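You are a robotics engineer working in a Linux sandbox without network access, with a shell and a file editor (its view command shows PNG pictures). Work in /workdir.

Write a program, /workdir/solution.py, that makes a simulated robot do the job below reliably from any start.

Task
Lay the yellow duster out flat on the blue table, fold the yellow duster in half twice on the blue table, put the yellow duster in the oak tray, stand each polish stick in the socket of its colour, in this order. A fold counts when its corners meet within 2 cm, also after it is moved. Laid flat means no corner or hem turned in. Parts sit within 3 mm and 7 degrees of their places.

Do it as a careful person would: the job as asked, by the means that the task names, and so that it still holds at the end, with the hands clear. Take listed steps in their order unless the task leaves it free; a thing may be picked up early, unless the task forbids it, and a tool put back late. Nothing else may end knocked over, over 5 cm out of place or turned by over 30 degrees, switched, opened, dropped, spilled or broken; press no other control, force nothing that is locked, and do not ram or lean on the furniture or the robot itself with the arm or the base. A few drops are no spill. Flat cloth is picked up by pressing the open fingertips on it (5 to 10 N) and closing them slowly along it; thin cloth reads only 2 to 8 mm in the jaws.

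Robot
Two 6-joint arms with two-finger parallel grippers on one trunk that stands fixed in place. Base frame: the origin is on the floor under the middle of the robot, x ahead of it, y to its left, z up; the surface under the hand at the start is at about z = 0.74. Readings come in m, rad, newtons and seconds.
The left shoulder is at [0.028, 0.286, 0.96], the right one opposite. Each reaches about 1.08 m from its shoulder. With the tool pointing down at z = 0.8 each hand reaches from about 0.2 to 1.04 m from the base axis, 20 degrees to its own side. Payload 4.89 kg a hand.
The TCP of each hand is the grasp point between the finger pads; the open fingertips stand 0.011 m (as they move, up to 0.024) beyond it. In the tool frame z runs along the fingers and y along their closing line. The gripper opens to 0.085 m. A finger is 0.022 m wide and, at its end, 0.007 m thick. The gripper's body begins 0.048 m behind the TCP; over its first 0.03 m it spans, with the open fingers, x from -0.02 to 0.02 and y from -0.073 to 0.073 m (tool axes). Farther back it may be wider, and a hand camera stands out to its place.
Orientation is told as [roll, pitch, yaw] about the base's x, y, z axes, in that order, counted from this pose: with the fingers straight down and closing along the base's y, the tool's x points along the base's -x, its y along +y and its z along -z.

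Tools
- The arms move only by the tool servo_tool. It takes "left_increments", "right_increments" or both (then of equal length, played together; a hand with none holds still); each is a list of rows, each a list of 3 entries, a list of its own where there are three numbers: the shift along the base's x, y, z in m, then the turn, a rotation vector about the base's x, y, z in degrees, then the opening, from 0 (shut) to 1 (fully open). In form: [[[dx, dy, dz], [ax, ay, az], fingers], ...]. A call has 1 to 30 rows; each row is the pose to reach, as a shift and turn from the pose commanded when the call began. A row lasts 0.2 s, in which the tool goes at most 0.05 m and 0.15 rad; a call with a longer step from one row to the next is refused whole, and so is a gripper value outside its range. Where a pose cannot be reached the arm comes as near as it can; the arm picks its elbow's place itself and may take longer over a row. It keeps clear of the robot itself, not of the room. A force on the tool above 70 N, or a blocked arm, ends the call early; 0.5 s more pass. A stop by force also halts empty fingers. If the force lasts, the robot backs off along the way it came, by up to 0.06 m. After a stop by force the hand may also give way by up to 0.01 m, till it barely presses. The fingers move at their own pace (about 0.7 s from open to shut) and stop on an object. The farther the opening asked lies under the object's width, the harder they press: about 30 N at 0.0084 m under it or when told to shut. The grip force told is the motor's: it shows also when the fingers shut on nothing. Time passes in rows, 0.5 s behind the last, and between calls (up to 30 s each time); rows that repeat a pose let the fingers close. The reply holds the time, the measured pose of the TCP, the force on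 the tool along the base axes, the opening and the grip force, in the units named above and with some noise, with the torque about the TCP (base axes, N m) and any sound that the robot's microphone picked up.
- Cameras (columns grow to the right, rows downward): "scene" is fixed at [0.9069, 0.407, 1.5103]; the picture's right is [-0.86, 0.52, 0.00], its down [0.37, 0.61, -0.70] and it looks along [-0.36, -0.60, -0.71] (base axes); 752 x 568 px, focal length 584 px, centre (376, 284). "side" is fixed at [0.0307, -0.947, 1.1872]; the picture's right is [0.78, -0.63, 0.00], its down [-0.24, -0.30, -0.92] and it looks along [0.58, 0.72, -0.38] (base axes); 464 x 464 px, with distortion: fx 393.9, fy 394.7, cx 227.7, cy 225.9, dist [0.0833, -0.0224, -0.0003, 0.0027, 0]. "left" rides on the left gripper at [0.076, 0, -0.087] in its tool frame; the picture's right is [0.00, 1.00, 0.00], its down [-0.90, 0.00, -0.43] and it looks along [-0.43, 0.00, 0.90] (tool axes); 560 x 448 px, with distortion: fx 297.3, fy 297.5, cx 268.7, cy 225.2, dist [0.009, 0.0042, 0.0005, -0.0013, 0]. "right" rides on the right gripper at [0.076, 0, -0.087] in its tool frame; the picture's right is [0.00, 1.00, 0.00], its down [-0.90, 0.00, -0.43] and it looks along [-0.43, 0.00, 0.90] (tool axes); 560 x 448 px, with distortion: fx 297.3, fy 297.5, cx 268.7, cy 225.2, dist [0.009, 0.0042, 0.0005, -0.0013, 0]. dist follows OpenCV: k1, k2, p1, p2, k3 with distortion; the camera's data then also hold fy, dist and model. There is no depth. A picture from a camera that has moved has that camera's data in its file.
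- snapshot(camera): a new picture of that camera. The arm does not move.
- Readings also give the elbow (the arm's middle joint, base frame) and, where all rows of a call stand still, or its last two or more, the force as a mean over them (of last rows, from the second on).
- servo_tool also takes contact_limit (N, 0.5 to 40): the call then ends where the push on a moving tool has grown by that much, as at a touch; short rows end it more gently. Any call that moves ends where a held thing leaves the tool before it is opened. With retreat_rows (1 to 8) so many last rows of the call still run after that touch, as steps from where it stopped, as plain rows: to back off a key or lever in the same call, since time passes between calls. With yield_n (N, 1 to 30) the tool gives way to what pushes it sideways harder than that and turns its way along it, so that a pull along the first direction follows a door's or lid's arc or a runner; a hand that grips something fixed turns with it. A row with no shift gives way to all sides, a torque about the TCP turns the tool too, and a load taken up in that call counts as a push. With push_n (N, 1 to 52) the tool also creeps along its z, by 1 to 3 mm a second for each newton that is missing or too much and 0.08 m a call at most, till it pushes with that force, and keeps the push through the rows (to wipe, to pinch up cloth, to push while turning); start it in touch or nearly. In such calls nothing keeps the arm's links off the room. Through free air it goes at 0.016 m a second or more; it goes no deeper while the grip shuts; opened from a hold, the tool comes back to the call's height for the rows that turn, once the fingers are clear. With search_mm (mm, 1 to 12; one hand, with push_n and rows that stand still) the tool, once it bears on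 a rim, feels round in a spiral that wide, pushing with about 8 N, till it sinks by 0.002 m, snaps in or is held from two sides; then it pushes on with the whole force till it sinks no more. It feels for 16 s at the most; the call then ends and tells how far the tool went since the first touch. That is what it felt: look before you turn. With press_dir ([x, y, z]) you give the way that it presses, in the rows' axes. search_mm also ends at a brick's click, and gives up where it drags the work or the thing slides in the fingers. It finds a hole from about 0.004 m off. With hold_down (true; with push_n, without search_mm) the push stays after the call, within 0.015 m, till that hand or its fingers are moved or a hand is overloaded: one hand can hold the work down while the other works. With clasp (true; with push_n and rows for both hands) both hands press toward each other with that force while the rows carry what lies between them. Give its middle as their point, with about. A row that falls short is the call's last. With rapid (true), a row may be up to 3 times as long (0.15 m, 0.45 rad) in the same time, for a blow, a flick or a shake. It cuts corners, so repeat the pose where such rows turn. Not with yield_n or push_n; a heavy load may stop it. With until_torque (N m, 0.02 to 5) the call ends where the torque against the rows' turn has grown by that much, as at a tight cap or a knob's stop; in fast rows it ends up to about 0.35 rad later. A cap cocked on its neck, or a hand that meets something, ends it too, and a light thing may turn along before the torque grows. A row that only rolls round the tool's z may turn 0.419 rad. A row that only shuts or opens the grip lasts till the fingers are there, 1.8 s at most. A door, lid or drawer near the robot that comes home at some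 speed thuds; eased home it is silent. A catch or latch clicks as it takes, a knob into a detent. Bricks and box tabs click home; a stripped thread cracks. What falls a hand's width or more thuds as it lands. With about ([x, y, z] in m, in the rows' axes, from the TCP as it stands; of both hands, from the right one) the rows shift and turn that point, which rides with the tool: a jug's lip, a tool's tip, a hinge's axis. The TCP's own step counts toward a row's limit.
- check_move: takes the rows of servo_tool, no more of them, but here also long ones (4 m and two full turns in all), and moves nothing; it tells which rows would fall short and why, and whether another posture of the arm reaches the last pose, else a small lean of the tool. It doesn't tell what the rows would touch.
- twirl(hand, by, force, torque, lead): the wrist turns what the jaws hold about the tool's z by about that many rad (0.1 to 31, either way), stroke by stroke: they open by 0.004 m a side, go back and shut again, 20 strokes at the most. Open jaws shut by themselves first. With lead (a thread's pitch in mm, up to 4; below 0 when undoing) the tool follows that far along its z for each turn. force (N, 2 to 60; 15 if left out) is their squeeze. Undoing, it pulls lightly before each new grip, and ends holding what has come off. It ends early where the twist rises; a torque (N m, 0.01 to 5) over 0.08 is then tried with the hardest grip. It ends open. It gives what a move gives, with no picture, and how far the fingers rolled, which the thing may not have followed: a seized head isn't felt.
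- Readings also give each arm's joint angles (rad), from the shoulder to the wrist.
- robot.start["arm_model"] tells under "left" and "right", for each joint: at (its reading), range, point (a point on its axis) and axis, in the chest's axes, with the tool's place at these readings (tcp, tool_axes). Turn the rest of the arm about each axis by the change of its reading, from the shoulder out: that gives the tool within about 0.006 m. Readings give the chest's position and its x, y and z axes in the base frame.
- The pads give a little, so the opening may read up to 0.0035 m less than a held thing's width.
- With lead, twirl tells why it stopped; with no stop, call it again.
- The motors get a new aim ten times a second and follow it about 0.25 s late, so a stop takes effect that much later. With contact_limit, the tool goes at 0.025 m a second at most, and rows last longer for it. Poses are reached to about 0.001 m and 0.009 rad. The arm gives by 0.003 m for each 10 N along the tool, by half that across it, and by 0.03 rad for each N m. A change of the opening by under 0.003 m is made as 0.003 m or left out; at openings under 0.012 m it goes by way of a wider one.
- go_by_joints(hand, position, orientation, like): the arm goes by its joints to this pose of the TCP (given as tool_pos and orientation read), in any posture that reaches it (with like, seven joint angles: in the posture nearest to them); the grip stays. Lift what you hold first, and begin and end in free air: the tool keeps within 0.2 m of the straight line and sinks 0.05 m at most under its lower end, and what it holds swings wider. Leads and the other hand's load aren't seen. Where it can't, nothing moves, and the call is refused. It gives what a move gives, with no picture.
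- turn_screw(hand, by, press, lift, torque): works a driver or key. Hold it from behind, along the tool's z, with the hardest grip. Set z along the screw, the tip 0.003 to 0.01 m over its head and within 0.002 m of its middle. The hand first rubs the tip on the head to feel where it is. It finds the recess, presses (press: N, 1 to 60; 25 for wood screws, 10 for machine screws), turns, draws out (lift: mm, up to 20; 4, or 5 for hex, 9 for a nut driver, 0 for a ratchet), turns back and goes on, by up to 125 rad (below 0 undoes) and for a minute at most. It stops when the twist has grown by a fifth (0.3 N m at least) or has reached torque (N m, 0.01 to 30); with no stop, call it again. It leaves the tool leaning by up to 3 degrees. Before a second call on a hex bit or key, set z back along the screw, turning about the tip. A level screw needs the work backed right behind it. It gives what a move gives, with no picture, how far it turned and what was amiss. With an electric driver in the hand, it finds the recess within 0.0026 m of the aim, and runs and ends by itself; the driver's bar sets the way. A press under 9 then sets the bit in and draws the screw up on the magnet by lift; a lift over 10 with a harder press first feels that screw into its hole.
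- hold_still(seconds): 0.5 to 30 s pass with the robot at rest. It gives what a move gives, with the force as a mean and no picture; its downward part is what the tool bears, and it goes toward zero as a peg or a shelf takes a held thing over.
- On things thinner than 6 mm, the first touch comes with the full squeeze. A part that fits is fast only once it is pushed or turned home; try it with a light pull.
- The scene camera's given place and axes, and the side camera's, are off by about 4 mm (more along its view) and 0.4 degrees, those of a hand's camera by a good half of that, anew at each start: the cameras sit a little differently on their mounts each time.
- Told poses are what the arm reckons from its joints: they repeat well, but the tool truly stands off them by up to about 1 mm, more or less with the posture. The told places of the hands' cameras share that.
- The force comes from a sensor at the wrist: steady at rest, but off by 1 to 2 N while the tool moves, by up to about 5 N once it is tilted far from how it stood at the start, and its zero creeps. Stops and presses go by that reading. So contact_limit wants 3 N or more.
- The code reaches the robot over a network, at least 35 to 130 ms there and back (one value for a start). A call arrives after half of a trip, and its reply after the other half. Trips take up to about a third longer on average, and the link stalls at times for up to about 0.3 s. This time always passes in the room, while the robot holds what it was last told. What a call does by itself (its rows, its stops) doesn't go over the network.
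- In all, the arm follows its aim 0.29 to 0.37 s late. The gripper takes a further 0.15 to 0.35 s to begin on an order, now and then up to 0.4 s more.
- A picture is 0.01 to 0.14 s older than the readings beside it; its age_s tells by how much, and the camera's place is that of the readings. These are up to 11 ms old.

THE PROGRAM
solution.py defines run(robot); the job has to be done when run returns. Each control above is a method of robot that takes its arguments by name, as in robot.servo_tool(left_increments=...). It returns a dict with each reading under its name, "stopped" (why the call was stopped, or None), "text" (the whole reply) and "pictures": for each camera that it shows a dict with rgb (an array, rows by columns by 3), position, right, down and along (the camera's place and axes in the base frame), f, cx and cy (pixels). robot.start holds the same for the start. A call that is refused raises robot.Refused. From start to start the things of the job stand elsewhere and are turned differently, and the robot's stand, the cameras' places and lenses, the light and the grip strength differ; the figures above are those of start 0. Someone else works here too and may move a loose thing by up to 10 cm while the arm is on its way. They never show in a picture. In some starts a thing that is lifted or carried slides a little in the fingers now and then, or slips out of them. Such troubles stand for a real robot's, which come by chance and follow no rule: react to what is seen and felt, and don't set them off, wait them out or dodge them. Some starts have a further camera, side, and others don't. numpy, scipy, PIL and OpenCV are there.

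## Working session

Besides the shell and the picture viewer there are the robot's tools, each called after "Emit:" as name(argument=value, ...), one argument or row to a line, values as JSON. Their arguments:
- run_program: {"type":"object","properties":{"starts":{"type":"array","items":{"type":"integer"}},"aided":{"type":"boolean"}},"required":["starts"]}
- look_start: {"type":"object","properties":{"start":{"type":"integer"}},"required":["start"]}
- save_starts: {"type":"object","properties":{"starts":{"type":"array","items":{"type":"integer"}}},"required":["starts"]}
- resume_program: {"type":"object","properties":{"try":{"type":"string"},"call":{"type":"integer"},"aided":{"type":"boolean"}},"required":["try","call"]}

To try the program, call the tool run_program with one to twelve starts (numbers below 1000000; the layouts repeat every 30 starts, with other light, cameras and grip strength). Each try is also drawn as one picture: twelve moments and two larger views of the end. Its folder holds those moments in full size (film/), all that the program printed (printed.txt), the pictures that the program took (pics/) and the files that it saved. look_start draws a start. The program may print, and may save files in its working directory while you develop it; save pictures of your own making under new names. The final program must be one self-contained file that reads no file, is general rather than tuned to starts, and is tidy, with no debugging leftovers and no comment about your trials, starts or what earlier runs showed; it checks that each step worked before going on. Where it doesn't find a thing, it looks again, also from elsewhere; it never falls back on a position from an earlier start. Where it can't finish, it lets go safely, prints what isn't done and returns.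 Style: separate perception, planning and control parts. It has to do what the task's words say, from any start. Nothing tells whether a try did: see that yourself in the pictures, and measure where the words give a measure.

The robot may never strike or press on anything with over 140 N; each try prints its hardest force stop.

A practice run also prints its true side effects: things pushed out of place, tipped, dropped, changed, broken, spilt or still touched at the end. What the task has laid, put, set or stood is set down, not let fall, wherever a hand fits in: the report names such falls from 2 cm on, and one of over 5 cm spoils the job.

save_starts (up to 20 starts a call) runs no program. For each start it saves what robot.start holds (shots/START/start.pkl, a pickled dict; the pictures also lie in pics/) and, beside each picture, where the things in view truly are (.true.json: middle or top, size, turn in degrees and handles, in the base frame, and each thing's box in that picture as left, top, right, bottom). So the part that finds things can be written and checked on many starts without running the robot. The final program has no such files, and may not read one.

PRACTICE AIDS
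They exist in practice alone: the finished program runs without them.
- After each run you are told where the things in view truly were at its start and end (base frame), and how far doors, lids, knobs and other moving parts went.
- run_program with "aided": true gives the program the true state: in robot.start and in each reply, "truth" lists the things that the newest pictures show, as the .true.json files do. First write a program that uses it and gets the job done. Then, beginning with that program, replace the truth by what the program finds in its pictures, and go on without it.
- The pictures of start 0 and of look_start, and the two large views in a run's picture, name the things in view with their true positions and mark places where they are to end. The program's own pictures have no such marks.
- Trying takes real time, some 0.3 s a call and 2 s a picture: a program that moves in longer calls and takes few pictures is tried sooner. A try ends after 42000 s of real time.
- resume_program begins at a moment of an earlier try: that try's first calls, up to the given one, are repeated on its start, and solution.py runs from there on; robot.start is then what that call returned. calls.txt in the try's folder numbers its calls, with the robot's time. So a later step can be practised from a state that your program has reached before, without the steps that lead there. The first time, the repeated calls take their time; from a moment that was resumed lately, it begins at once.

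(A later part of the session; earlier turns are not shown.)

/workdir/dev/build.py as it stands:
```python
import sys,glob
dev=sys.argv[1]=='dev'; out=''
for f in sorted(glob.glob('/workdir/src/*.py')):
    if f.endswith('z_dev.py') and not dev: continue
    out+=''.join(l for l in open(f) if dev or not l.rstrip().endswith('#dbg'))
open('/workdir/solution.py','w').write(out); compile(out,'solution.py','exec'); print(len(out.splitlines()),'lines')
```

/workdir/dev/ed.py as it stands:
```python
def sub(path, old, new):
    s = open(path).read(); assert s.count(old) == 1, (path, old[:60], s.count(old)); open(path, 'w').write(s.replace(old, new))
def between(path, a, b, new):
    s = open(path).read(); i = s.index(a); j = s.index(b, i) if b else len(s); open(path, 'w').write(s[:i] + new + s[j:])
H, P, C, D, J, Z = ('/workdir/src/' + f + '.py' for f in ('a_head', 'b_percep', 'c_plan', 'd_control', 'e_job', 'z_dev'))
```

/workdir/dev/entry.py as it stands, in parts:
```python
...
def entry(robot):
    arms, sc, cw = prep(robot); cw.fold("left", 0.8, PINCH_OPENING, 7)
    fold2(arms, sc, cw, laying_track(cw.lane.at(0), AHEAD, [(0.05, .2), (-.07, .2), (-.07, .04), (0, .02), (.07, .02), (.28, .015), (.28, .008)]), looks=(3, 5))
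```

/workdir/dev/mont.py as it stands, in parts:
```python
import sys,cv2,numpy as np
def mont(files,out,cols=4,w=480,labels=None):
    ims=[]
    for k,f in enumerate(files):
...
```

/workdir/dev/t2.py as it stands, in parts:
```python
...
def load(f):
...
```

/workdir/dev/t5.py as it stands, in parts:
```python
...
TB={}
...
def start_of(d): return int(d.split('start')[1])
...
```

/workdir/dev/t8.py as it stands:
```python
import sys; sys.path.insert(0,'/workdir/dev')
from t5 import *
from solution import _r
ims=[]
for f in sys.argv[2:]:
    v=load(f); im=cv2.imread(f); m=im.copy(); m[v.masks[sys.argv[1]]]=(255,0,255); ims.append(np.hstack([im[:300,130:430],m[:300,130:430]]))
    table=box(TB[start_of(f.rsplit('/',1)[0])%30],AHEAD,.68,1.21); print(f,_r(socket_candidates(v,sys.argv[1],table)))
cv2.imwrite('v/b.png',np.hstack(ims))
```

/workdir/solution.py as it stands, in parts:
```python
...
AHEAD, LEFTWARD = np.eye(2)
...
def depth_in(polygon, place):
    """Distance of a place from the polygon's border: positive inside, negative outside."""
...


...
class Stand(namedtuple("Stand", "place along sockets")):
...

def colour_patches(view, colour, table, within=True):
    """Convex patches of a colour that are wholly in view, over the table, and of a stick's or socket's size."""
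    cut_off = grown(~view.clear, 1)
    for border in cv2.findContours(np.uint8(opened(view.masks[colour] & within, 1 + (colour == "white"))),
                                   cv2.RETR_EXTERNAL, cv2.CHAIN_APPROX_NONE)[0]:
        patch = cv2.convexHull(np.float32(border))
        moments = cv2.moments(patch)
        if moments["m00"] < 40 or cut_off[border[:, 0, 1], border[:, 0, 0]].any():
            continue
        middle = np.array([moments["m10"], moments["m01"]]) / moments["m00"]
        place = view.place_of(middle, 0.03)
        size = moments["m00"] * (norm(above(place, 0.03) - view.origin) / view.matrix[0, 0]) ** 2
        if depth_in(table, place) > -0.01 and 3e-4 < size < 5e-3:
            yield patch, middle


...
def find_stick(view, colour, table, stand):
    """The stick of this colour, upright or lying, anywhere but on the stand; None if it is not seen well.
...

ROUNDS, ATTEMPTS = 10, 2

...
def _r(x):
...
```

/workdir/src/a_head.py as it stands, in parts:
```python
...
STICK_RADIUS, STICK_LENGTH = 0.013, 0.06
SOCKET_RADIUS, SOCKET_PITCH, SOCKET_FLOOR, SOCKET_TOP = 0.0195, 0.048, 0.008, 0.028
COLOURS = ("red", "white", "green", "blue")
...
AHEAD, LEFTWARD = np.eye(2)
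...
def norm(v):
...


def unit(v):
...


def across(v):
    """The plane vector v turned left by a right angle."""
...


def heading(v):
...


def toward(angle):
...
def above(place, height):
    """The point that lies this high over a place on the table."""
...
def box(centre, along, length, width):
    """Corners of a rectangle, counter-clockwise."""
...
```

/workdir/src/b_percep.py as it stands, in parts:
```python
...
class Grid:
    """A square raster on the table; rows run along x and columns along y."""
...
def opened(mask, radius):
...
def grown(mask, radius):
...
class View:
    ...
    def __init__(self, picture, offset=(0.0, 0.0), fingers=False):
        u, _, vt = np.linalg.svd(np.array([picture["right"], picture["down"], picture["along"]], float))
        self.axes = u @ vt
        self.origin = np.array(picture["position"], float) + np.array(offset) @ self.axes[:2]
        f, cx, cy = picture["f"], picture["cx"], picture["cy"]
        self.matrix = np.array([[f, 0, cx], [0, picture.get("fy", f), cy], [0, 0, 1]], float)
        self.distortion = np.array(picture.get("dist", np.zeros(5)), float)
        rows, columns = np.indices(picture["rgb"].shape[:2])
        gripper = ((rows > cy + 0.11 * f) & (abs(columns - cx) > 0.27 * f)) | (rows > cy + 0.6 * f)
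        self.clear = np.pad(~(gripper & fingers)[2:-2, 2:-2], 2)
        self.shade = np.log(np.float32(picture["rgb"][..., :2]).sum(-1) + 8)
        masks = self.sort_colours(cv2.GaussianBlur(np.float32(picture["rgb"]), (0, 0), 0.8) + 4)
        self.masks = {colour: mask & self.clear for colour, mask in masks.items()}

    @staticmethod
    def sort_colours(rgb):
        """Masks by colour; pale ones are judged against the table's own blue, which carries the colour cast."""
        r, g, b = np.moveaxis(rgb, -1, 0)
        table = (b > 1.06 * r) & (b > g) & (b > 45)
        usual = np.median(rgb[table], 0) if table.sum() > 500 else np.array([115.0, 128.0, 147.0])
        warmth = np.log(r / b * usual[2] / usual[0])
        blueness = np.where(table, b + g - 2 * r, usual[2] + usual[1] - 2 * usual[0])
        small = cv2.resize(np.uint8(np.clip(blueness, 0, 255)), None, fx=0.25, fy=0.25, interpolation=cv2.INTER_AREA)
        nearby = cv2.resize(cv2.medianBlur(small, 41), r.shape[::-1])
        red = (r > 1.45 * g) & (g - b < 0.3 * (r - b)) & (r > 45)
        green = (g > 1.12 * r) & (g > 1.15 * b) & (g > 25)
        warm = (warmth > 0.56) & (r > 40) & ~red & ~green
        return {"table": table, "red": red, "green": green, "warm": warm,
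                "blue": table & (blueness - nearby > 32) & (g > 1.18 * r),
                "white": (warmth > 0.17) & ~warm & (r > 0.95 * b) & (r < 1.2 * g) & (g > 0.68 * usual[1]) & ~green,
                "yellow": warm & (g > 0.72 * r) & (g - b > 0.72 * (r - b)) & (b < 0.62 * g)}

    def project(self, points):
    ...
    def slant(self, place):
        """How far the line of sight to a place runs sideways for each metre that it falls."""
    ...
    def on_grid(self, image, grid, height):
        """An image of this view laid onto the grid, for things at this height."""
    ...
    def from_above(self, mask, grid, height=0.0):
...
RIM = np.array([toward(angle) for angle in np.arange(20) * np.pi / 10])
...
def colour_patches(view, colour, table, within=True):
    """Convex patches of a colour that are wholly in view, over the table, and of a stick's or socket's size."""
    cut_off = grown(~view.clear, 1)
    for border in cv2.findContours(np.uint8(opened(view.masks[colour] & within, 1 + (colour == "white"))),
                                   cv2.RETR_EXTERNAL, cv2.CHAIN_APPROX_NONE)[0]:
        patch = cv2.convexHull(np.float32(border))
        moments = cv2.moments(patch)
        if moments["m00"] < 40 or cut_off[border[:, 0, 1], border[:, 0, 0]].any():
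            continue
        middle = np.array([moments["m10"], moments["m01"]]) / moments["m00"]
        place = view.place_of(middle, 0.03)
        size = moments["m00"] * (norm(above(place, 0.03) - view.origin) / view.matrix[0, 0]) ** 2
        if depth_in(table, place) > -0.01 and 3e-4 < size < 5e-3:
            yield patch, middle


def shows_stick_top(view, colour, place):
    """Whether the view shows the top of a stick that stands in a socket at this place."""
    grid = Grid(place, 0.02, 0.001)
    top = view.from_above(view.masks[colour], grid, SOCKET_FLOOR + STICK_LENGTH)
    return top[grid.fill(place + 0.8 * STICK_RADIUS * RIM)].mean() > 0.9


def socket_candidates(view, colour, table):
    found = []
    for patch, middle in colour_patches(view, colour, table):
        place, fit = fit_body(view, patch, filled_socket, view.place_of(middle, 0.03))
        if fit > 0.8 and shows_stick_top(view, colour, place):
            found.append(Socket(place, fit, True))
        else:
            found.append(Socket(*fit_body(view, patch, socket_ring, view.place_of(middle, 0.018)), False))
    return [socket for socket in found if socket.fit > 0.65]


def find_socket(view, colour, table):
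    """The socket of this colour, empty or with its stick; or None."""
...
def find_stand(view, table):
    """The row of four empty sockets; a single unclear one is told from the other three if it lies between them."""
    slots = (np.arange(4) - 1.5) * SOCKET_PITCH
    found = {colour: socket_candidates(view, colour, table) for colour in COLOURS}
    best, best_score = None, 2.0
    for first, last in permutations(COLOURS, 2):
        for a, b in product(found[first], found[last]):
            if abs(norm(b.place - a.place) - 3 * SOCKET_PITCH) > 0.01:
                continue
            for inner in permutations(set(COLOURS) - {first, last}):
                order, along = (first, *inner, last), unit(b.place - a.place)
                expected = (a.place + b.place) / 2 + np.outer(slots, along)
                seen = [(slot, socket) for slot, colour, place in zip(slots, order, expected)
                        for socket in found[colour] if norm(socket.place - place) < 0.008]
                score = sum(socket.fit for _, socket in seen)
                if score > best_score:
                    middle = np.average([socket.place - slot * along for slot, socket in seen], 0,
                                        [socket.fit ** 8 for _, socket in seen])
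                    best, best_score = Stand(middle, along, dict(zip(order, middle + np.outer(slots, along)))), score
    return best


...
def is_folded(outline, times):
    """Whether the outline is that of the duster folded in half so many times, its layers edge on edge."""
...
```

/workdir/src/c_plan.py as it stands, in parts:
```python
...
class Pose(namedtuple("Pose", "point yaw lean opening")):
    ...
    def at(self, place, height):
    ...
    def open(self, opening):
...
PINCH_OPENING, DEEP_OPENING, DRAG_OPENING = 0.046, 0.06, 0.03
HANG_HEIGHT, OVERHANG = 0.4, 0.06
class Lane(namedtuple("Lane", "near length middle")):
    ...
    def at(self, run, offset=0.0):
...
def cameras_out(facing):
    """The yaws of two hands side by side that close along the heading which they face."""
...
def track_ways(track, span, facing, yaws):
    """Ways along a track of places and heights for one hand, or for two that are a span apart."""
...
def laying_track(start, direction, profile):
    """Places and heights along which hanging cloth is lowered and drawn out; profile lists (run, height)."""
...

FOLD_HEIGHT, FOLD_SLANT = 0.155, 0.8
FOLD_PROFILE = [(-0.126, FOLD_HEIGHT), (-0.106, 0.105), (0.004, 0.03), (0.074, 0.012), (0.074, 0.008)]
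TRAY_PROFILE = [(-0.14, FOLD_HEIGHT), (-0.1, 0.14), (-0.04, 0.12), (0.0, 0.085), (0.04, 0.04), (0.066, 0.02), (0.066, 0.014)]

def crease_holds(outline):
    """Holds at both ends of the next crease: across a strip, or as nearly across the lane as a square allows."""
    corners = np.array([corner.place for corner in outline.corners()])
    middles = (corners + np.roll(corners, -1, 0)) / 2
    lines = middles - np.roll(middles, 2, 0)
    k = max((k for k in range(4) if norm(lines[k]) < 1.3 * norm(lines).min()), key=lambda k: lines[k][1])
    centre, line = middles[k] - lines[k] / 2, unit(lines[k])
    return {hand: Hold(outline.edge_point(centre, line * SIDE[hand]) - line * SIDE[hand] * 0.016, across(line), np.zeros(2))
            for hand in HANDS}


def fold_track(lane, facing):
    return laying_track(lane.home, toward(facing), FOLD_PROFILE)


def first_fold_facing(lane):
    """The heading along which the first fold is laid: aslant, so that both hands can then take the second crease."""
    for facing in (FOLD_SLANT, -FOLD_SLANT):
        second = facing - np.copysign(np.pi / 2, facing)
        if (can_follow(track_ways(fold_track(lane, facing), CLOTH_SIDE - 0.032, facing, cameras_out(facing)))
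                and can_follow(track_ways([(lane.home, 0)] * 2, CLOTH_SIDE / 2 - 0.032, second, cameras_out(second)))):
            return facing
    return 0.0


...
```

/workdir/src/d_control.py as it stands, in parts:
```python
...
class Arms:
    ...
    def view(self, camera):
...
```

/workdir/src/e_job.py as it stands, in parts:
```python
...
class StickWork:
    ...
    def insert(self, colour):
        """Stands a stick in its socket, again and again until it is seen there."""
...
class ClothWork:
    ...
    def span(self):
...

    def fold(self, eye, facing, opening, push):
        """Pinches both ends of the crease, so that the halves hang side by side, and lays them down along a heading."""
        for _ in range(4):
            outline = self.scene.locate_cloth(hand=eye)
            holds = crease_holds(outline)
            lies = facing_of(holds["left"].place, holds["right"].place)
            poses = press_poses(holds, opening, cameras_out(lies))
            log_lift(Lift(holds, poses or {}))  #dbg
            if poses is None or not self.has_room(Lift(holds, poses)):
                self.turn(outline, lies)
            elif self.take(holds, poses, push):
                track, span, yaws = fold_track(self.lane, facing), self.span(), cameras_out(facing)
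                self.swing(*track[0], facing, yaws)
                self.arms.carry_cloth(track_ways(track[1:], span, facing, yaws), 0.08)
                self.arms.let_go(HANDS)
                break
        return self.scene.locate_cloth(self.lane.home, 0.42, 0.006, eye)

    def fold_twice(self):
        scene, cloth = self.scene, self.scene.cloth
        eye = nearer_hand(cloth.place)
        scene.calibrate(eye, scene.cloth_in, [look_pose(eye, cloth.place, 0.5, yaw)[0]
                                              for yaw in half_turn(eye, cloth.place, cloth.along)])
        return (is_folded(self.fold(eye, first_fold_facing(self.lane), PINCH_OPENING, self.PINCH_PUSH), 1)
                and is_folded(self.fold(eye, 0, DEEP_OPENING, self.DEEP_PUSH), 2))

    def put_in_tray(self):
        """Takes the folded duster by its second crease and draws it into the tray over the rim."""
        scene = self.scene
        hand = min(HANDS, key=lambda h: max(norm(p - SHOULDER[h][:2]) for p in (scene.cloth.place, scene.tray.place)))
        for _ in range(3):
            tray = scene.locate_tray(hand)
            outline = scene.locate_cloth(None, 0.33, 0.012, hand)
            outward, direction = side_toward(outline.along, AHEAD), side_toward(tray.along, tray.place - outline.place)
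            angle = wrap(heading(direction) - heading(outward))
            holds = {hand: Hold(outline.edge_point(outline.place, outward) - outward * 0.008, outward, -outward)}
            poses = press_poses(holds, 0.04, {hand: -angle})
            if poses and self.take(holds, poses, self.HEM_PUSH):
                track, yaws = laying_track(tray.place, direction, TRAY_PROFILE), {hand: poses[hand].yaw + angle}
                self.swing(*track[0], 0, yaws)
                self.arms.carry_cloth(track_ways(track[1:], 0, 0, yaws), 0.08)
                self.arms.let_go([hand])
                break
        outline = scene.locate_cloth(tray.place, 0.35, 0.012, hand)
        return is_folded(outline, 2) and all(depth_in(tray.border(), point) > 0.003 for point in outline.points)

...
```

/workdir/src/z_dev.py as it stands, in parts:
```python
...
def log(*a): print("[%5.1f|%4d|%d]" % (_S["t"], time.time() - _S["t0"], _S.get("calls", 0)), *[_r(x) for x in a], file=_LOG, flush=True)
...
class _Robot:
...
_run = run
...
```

View /workdir/v/b.png

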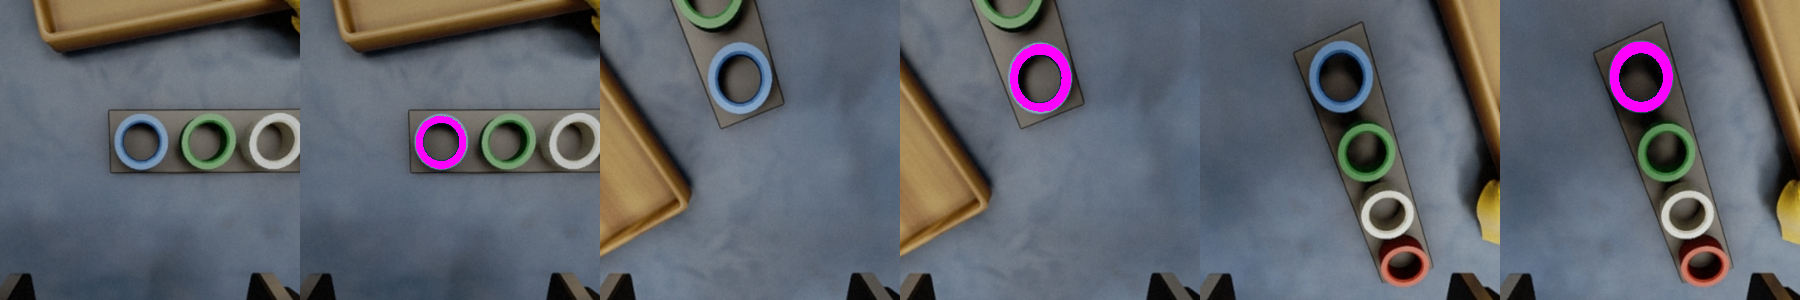

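```bash
cd /workdir && python3 - <<'EOF'
import sys; sys.path.insert(0,'dev')
from ed import *
between(P, '        self.shade = np.log', '    @staticmethod', '''        self.rgb = cv2.GaussianBlur(np.float32(picture["rgb"]), (0, 0), 0.8) + 4
        self.shade = np.log(np.float32(picture["rgb"][..., :2]).sum(-1) + 8)
        self.masks = {colour: mask & self.clear for colour, mask in self.sort_colours(self.rgb).items()}

''')
sub(P, '''        return {"table": table, "red": red, "green": green, "warm": warm,
                "blue": table & (blueness - nearby > 32) & (g > 1.18 * r),
                "white": (warmth > 0.17) & ~warm & (r > 0.95 * b) & (r < 1.2 * g) & (g > 0.68 * usual[1]) & ~green,
''', '''        grey = (warmth > 0.17) & ~warm & (r > 0.95 * b) & (r < 1.2 * g) & ~green
        return {"table": table, "red": red, "green": green, "warm": warm,
                "blue": table & (blueness - nearby > 32) & (g > 1.18 * r),
                "white": grey & (g > 0.68 * usual[1]), "whiter": grey & (g > usual[1]), "whitest": grey & (g > 1.25 * usual[1]),
''')
between(P, '    cut_off = grown(~view.clear, 1)', '        patch = cv2.convexHull', '''    cut_off = grown(~view.clear, 1)
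    masks = [opened(view.masks[name] & within, 1 + (name == "white"))
             for name in (("white", "whiter", "whitest") if colour == "white" else (colour,))]
    for border in (b for mask in masks for b in cv2.findContours(np.uint8(mask), cv2.RETR_EXTERNAL, cv2.CHAIN_APPROX_NONE)[0]):
''')
between(P, 'def shows_stick_top', 'def socket_candidates', '''def shows_stick_top(view, place):
    """Whether the top of a stick is seen over the socket at this place, in the colour of the socket's rim."""
    def colours(radius, height):
        columns, rows = np.int32(np.round(view.project([above(place + radius * spoke, height) for spoke in RIM]))).T
        return view.rgb[np.clip(rows, 0, len(view.rgb) - 1), np.clip(columns, 0, view.rgb.shape[1] - 1)]

    top = np.vstack([colours(radius, SOCKET_FLOOR + STICK_LENGTH) for radius in (0.003, 0.008)])
    ratios = np.log(top / np.median(colours(SOCKET_RADIUS - 0.0025, SOCKET_TOP), 0))
    return np.mean((ratios.min(1) > -0.25) & (np.ptp(ratios, axis=1) < 0.25)) > 0.85


''')
sub(P, 'shows_stick_top(view, colour, place):\n            found', 'shows_stick_top(view, place):\n            found')
sub(P, '''                seen = [(slot, socket) for slot, colour, place in zip(slots, order, expected)
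                        for socket in found[colour] if norm(socket.place - place) < 0.008]
''', '''                near = [[s for s in found[colour] if norm(s.place - place) < 0.008] for colour, place in zip(order, expected)]
                seen = [(slot, max(sockets, key=lambda s: s.fit)) for slot, sockets in zip(slots, near) if sockets]
''')
between(C, 'FOLD_HEIGHT, FOLD_SLANT', 'TRAY_PROFILE', '''FOLD_HEIGHT, FOLD_SLANT = 0.155, 0.8
FOLD_PROFILE = [(-0.126, FOLD_HEIGHT), (-0.106, 0.105), (0.004, 0.03), (0.074, 0.012), (0.074, 0.008)]
''')
sub(C, '''    centre, line = middles[k] - lines[k] / 2, unit(lines[k])
''', '''    line = unit(lines[k])
    centre = middles[k] - lines[k] / 2 + across(line) * 0.002       # the half that ends on top comes out longer
''')
sub(C, '''def fold_track(lane, facing):
    return laying_track(lane.home, toward(facing), FOLD_PROFILE)
''', '''def first_fold_track(lane, facing):
    return laying_track(lane.home, toward(facing), FOLD_PROFILE)


def second_fold_track(lane):
    """Over the table's edge, which presses the stiffer halves of the strip together."""
    end = lane.length / 2 + 0.06
    return laying_track(lane.at(0), AHEAD, [(0.05, 0.2), (-OVERHANG - 0.015, 0.2), (-OVERHANG - 0.015, 0.04), (0, 0.02),
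                                            (end, 0.015), (end, 0.008)])
''')
sub(C, 'track_ways(fold_track(lane, facing)', 'track_ways(first_fold_track(lane, facing)')
sub(J, 'def fold(self, eye, facing, opening, push):', 'def fold(self, eye, track, facing, opening, push):')
sub(J, 'and lays them down along a heading."""', 'and lays them down along a track."""')
sub(J, 'track, span, yaws = fold_track(self.lane, facing), self.span(), cameras_out(facing)', 'span, yaws = self.span(), cameras_out(facing)')
between(J, '        return (is_folded(self.fold(eye', '    def put_in_tray', '''        facing = first_fold_facing(self.lane)
        return (is_folded(self.fold(eye, first_fold_track(self.lane, facing), facing, PINCH_OPENING, self.PINCH_PUSH), 1)
                and is_folded(self.fold(eye, second_fold_track(self.lane), 0, DEEP_OPENING, self.DEEP_PUSH), 2))

''')
EOF
python3 dev/build.py dev
cat > dev/t9.py <<'EOF'
# socket detection on all close hand views of the given runs
import sys; sys.path.insert(0,'/workdir/dev')
from t5 import *
from collections import Counter
res=Counter(); errs={c:[] for c in COLOURS}
for d in [x for r in sys.argv[1:] for x in sorted(glob.glob('runs/%s_start*'%r))]:
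    table=box(TB[start_of(d)%30],AHEAD,.68,1.21)
    for f in sorted(glob.glob(d+'/p*_[lr]*.png')):
        J=json.load(open(f[:-4]+'.json')); T={t['name']:t for t in J['truth'] or []}
        if 'polish stick stand' not in T or J['position'][2]>1.03: continue
        st=T['polish stick stand']; c=np.array(st['centre'][:2]); a=toward(np.radians(st['yaw']))
        if norm(np.array(J['position'][:2])-c)>.1: continue
        v=load(f)
        for k,col in enumerate(COLOURS):
            p=c+a*(k-1.5)*.048
            if norm(v.slant(p))>.12: continue
            s=find_socket(v,col,table); t=T.get(col+' polish stick'); filled=bool(t and norm(np.array(t['centre'][:2])-p)<.004)
            res[col,filled,s and bool(s.filled)]+=1
            if s: errs[col].append(s.fit)
            if not s or s.filled!=filled: print(f,col,filled,s)
print(sorted(res.items(),key=str)); print({c:np.round(np.percentile(e,[0,50]),2).tolist() for c,e in errs.items() if e})
EOF
time python3 dev/t9.py 024 032
```

```text
1754 lines
runs/024_start0/p031_right.png white False None
runs/024_start0/p032_right.png white False None
runs/024_start1/p037_right.png red True Socket(place=array([ 0.62774679, -0.26597463]), fit=np.float64(0.9713614540998947), filled=False)
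runs/024_start3/p034_right.png white False None
runs/024_start3/p043_right.png red True Socket(place=array([ 0.63968787, -0.27021085]), fit=np.float64(0.9673062728599188), filled=False)
runs/024_start4/p035_right.png red True Socket(place=array([ 0.68783036, -0.37354609]), fit=np.float64(0.9845775386720836), filled=False)
runs/024_start6/p049_right.png red True Socket(place=array([ 0.73860499, -0.46998322]), fit=np.float64(0.983928441146074), filled=False)
runs/032_start4/p034_right.png red True Socket(place=array([ 0.68793946, -0.37364531]), fit=np.float64(0.9821918492953133), filled=False)
[(('blue', False, False), 11), (('blue', True, True), 6), (('green', False, False), 34), (('green', True, True), 6), (('red', False, False), 11), (('red', True, False), 5), (('white', False, False), 30), (('white', False, None), 3), (('white', True, True), 6)]
{'red': [0.97, 0.98], 'white': [0.87, 0.97], 'green': [0.93, 0.98], 'blue': [0.8, 0.89]}
real	0m8.908s
user	0m8.835s
sys	0m0.202s
```

```bash
cd /workdir && python3 dev/t8.py white runs/024_start0/p031_right.png runs/024_start3/p034_right.png runs/032_start4/p034_right.png; python3 - <<'EOF'
import cv2
im=cv2.imread('/workdir/runs/032_start4/p034_right.png')[...,::-1]; print(im[141,240:272:3].tolist())
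im=cv2.imread('/workdir/runs/024_start6/p049_right.png')[...,::-1]; print(im[141,240:272:3].tolist())
EOF
```

```text
runs/024_start0/p031_right.png [[[0.69, -0.522], 0.785, False]]
runs/024_start3/p034_right.png [[[0.768, -0.32], 0.713, False], [[0.769, -0.32], 0.69, False], [[0.769, -0.32], 0.676, False], [[0.636, -0.323], 0.753, False]]
runs/032_start4/p034_right.png [[[0.688, -0.422], 0.932, False], [[0.688, -0.421], 0.894, False]]
[[40, 36, 30], [113, 68, 50], [142, 66, 48], [132, 47, 26], [146, 58, 34], [145, 56, 32], [145, 56, 33], [147, 56, 32], [147, 55, 34], [149, 58, 33], [148, 56, 32]]
[[66, 75, 90], [46, 41, 39], [141, 78, 64], [185, 83, 64], [203, 83, 61], [200, 78, 53], [194, 70, 46], [193, 70, 46], [192, 69, 45], [190, 67, 44], [190, 65, 44]]
```

View /workdir/v/b.png

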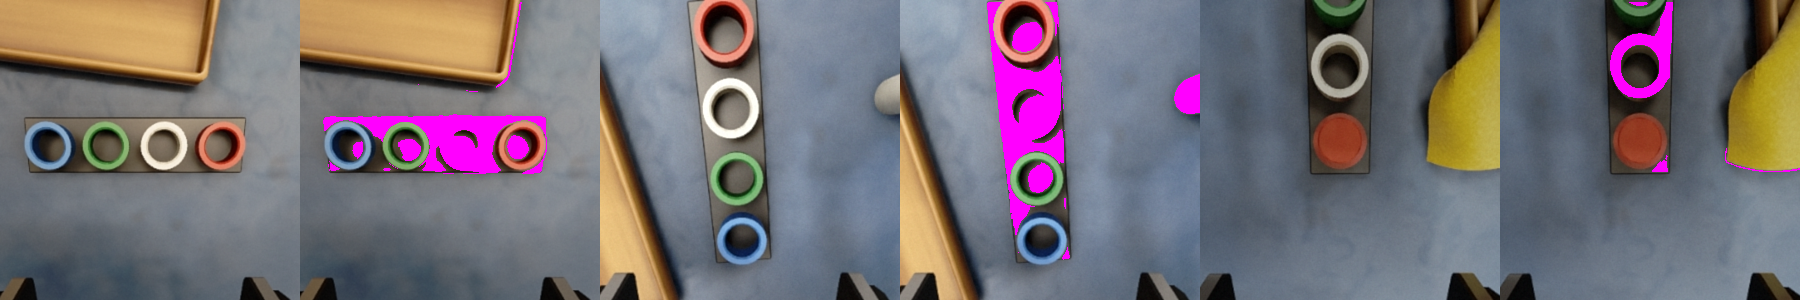

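```bash
cd /workdir && python3 - <<'EOF'
import sys; sys.path.insert(0,'dev')
from ed import *
sub(P, '''        grey = (warmth > 0.17) & ~warm & (r > 0.95 * b) & (r < 1.2 * g) & ~green
''', '')
sub(P, '''"white": grey & (g > 0.68 * usual[1]), "whiter": grey & (g > usual[1]), "whitest": grey & (g > 1.25 * usual[1]),''',
 '''"white": (warmth > 0.1) & ~warm & (r > 0.95 * b) & (r < 1.2 * g) & (g > 0.68 * usual[1]) & ~green,''')
sub(P, '''        self.rgb = cv2.GaussianBlur(np.float32(picture["rgb"]), (0, 0), 0.8) + 4
''', '''        rgb = cv2.GaussianBlur(np.float32(picture["rgb"]), (0, 0), 0.8) + 4
''')
sub(P, 'self.sort_colours(self.rgb)', 'self.sort_colours(rgb)')
between(P, '    masks = [opened(view.masks[name] & within', '    for border in (b for mask', '''    masks = [opened(view.masks[colour] & within, 1 + (colour == "white"))]
    if colour == "white" and masks[0].any():            # glare can make grey things pale, but less so than white ones
        masks += [opened(masks[0] & (view.shade > level), 1) for level in np.log([200, 260, 320, 380, 440])]
''')
between(P, 'def shows_stick_top', 'def socket_candidates', '''def shows_stick_top(view, colour, place):
    """Whether the top of a stick is seen over the socket at this place, about as light as the socket's rim."""
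    grid = Grid(place, 0.022, 0.001)
    radii, height = norm(grid.places - place), SOCKET_FLOOR + STICK_LENGTH
    rim = np.median(view.on_grid(view.shade, grid, SOCKET_TOP)[abs(radii - SOCKET_RADIUS + 0.0025) < 0.001])
    top = view.from_above(view.masks[colour], grid, height) & (view.on_grid(view.shade, grid, height) > rim - 0.25)
    return top[radii < 0.75 * STICK_RADIUS].mean() > 0.85


''')
sub(P, 'shows_stick_top(view, place):\n            found', 'shows_stick_top(view, colour, place):\n            found')
EOF
python3 dev/build.py dev; time python3 dev/t9.py 024 032; cat dev/tp.py
```

```text
1752 lines
[(('blue', False, False), 11), (('blue', True, True), 6), (('green', False, False), 34), (('green', True, True), 6), (('red', False, False), 11), (('red', True, True), 5), (('white', False, False), 33), (('white', True, True), 6)]
{'red': [0.97, 0.98], 'white': [0.91, 0.97], 'green': [0.93, 0.98], 'blue': [0.8, 0.89]}
import sys,glob,json,time; import cv2,numpy as np
exec(open('src/a_head.py').read()+open('src/b_percep.py').read())
def load(f):
    d=json.load(open(f[:-4]+'.json')); d['rgb']=cv2.imread(f)[...,::-1].copy(); return View(d)
if __name__=='__main__':
  E={};t0=time.time()
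  for n in range(40):
    fs=[f for f in glob.glob('shots/%d/pics/*.png'%n) if 'side' not in f]; vs=[load(f) for f in fs]; table=find_table(vs)
    TT={}
    for f in fs: TT.update({t['name']:t for t in json.load(open(f[:-4]+'.true.json'))['things']})
    tb=np.array(TT['blue table']['top'][:2]); out=[n,np.round(np.r_[table.min(0)-tb,table.max(0)-tb],2).tolist()]
    stand=box(tb+[-.01,-.29],np.array([0,1.]),.26,.1) if 'polish stick stand' not in TT else box(np.array(TT['polish stick stand']['centre'][:2]),np.array([0,1.]),.21,.06)
    for f,v in zip(fs,vs):
        k=f.split('_')[-1][0]; T={t['name']:t for t in json.load(open(f[:-4]+'.true.json'))['things']}
        tr=find_tray(v,table)
        if tr: E.setdefault(k+'tray',[]).append(norm(tr.centre-TT['oak tray']['centre'][:2]))
        for c in COLOURS:
            s=find_stick(v,c,table,stand); t=TT.get(c+' polish stick')
            if s:
                e=norm(s.place-t['centre'][:2]) if t else 9; E.setdefault(k+c,[]).append(e)
                if e>0.012 or s.axis is not None: out.append('%s %s e%.3f f%.2f%s'%(k,c,e,s.fit,'' if s.axis is None else ' LY'))
            elif k!='s' and c+' polish stick' in T: out.append('%s %s miss'%(k,c))
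            s=find_socket(v,c,table)
            if s and 'polish stick stand' in TT:
                d=s[0]-TT['polish stick stand']['centre'][:2]; E.setdefault(k+'sock'+c,[]).append(np.r_[d,s[1]])
    print(*out)
  for k,v in sorted(E.items()):
    v=np.array(v); print(k,len(v),np.percentile(v,[0,50,100],axis=0).round(4).T.tolist())
  print(time.time()-t0)
real	0m8.411s
user	0m8.530s
sys	0m0.184s
```

```bash
cd /workdir && cat > dev/t10.py <<'EOF'
# stick detection against truth on all hand views of the given runs
import sys; sys.path.insert(0,'/workdir/dev')
from t5 import *
from solution import _r
from collections import Counter
res=Counter()
for d in [x for r in sys.argv[1:] for x in sorted(glob.glob('runs/%s_start*'%r))]:
    tb=TB[start_of(d)%30]; table=box(tb+[.01,0],AHEAD,.66,1.21); c=tb+[-.01,-.29]
    stand=Stand(c,LEFTWARD,{col:c-LEFTWARD*(k-1.5)*.048 for k,col in enumerate(COLOURS)})
    for f in sorted(glob.glob(d+'/p*_[lr]*.png')):
        J=json.load(open(f[:-4]+'.json')); T={t['name']:t for t in J['truth'] or []}; v=load(f)
        for col in COLOURS:
            s=find_stick(v,col,table,stand); t=T.get(col+' polish stick')
            if s:
                e=norm(s.place-t['centre'][:2]) if t else 9; lying=bool(t and t.get('tilt',0)>45); ok=e<.012 and (s.axis is not None)==lying
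                if t: res[col,ok]+=1
                if not ok and (t or depth_in(stand.border(.03),s.place)>0 or s.fit<.8) and s.fit>.72: print(f[5:],col,_r(s),round(e,3))
            elif t and norm(v.slant(np.array(t['centre'][:2])))<.2 and depth_in(stand.border(),t['centre'])<0: print(f[5:],col,'missed')
print(sorted(res.items()))
EOF
time python3 dev/t10.py 028 2>&1 | tail -30
```

```text
028_start0/p004_right.png white [[0.494, -0.706], [0.996, -0.086], 0.721] 0.805
028_start0/p005_right.png white [[0.66, -0.465], [0.399, 0.917], 0.726] 0.514
028_start0/p006_right.png white [[0.648, -0.511], [0.105, -0.994], 0.741] 0.561
028_start0/p015_left.png red [[0.722, 0.148], None, 0.964] 0.004
028_start0/p016_left.png red [[0.545, 0.252], None, 0.977] 0.004
028_start0/p018_left.png red [[0.546, 0.252], None, 0.848] 0.004
028_start0/p019_right.png red [[0.55, 0.25], None, 0.949] 0.006
028_start0/p024_right.png white [[0.669, -0.172], [-0.892, 0.451], 0.79] 0.289
028_start0/p025_right.png red [[0.552, 0.248], None, 0.952] 0.008
028_start0/p028_left.png red [[0.551, 0.252], None, 0.964] 0.004
028_start0/p031_right.png red [[0.552, 0.248], None, 0.953] 0.008
028_start0/p032_right.png red [[0.551, 0.248], None, 0.955] 0.008
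028_start0/p034_right.png red [[0.552, 0.248], None, 0.965] 0.008
028_start0/p036_right.png red [[0.552, 0.248], None, 0.961] 0.008
028_start0/p038_right.png red [[0.552, 0.249], None, 0.962] 0.007
028_start0/p039_right.png red [[0.552, 0.248], None, 0.959] 0.008
028_start0/p040_right.png red [[0.552, 0.248], None, 0.957] 0.008
028_start0/p041_right.png red [[0.552, 0.248], None, 0.96] 0.008
028_start0/p042_right.png red [[0.552, 0.249], None, 0.96] 0.007
028_start1/p004_right.png white [[0.488, -0.272], [-0.138, -0.99], 0.851] 0.652
028_start3/p031_left.png white [[0.627, -0.008], [0.865, -0.502], 0.805] 0.317
[(('blue', True), 129), (('green', True), 112), (('red', False), 15), (('red', True), 102), (('white', np.False_), 16), (('white', True), 105)]
real	0m35.149s
user	0m35.085s
sys	0m0.586s
```

```bash
cd /workdir && sed -i 's/"white": (warmth > 0.1) /"white": (warmth > 0.17) /' src/b_percep.py && python3 dev/build.py dev && sed -i "s/lying=bool(t and t.get('tilt',0)>45)/lying=bool(t and 45<t.get('tilt',0)<135)/; s/ and s.fit>.72: print/ and s.fit>.6: print/" dev/t10.py && python3 dev/t10.py 028 2>&1 | tail -30; python3 dev/t9.py 024 032;  python3 dev/mont.py v/a.jpg 3 560 runs/028_start0/p024_right.png runs/028_start1/p004_right.png runs/028_start3/p031_left.png
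```

```text
1752 lines
028_start1/p004_right.png white [[0.488, -0.272], [-0.138, -0.99], 0.851] 0.652
[(('blue', True), 129), (('green', True), 112), (('red', True), 117), (('white', np.False_), 1), (('white', True), 106)]
[(('blue', False, False), 11), (('blue', True, True), 6), (('green', False, False), 34), (('green', True, True), 6), (('red', False, False), 11), (('red', True, True), 5), (('white', False, False), 33), (('white', True, True), 6)]
{'red': [0.97, 0.98], 'white': [0.91, 0.97], 'green': [0.93, 0.98], 'blue': [0.8, 0.89]}
```

View /workdir/v/a.jpg

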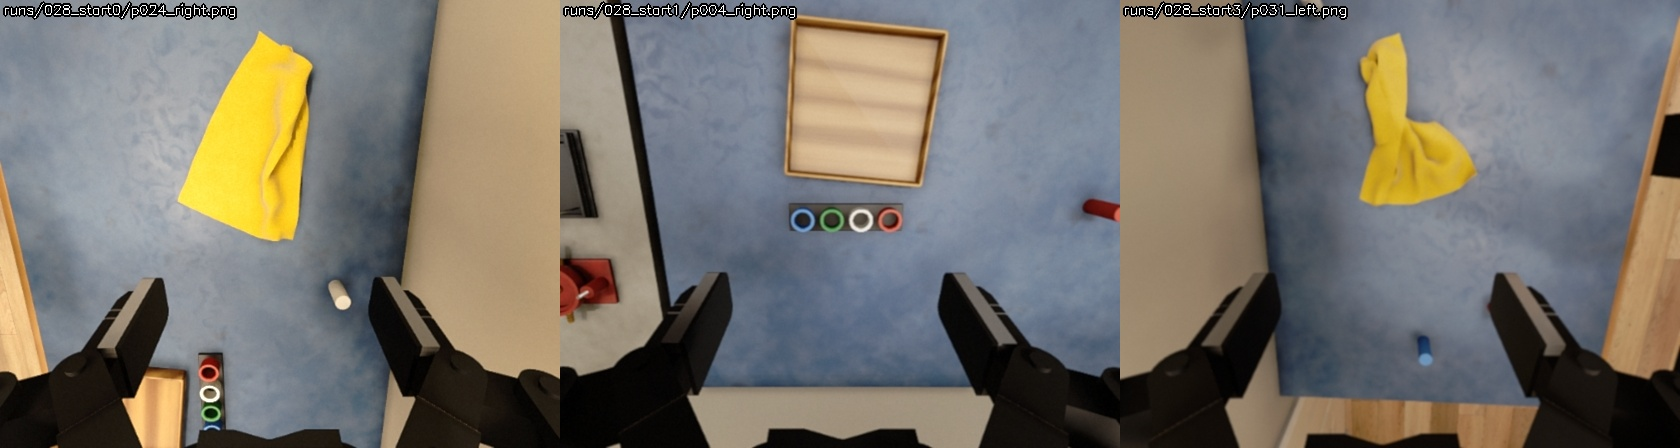

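```bash
cd /workdir && python3 - <<'EOF'
import sys; sys.path.insert(0,'dev')
from ed import *
sub(P, '''        if depth_in(table, place) > -0.01 and 3e-4 < size < 5e-3:
            yield patch, middle
''', '''        if depth_in(table, place) > -0.01 and 3e-4 < size < 5e-3 and (colour != "white" or stands_out(view, patch)):
            yield patch, middle
''')
sub(P, 'def colour_patches(', '''def stands_out(view, patch):
    """Whether a patch is clearly paler than what is round it."""
    inside = cv2.fillConvexPoly(np.zeros(view.clear.shape, np.uint8), np.int32(patch), 1) > 0
    return np.percentile(view.pallor[inside], 85) > 1.2 * np.median(view.pallor[grown(inside, 6) & ~grown(inside, 2)])


def colour_patches(''')
sub(P, '''        self.shade = np.log(''', '''        self.pallor = rgb.min(-1)
        self.shade = np.log(''')
sub(J, 'ROUNDS, ATTEMPTS = 10, 2', 'ROUNDS, ATTEMPTS = 8, 1')
open('dev/build.py','w').write('''import sys,glob
mode=sys.argv[1]; dev=mode!='final'; out=''
for f in sorted(glob.glob('/workdir/src/*.py')):
    if f.endswith('z_dev.py') and not dev: continue
    out+=''.join(l for l in open(f) if dev or not l.rstrip().endswith('#dbg'))
if mode=='log':
    old='exec(open("/workdir/dev/entry.py").read(), ns); ns["entry"](_Robot(robot))'; assert old in out
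    out=out.replace(old,'_run(_Robot(robot))').replace('    sys.path.insert(0, "/workdir/dev"); ns = dict(globals())\\n','')
open('/workdir/solution.py','w').write(out); compile(out,'solution.py','exec'); print(len(out.splitlines()),'lines')
''')
EOF
python3 dev/build.py log; python3 dev/t10.py 028 2>&1 | tail -5; python3 dev/t9.py 024 032; python3 -m pyflakes solution.py 2>&1 | head
```

```text
1758 lines
[(('blue', True), 129), (('green', True), 112), (('red', True), 117), (('white', True), 106)]
[(('blue', False, False), 11), (('blue', True, True), 6), (('green', False, False), 34), (('green', True, True), 6), (('red', False, False), 11), (('red', True, True), 5), (('white', False, False), 33), (('white', True, True), 6)]
{'red': [0.97, 0.98], 'white': [0.91, 0.97], 'green': [0.93, 0.98], 'blue': [0.8, 0.89]}
python3.13: No module named pyflakes
```

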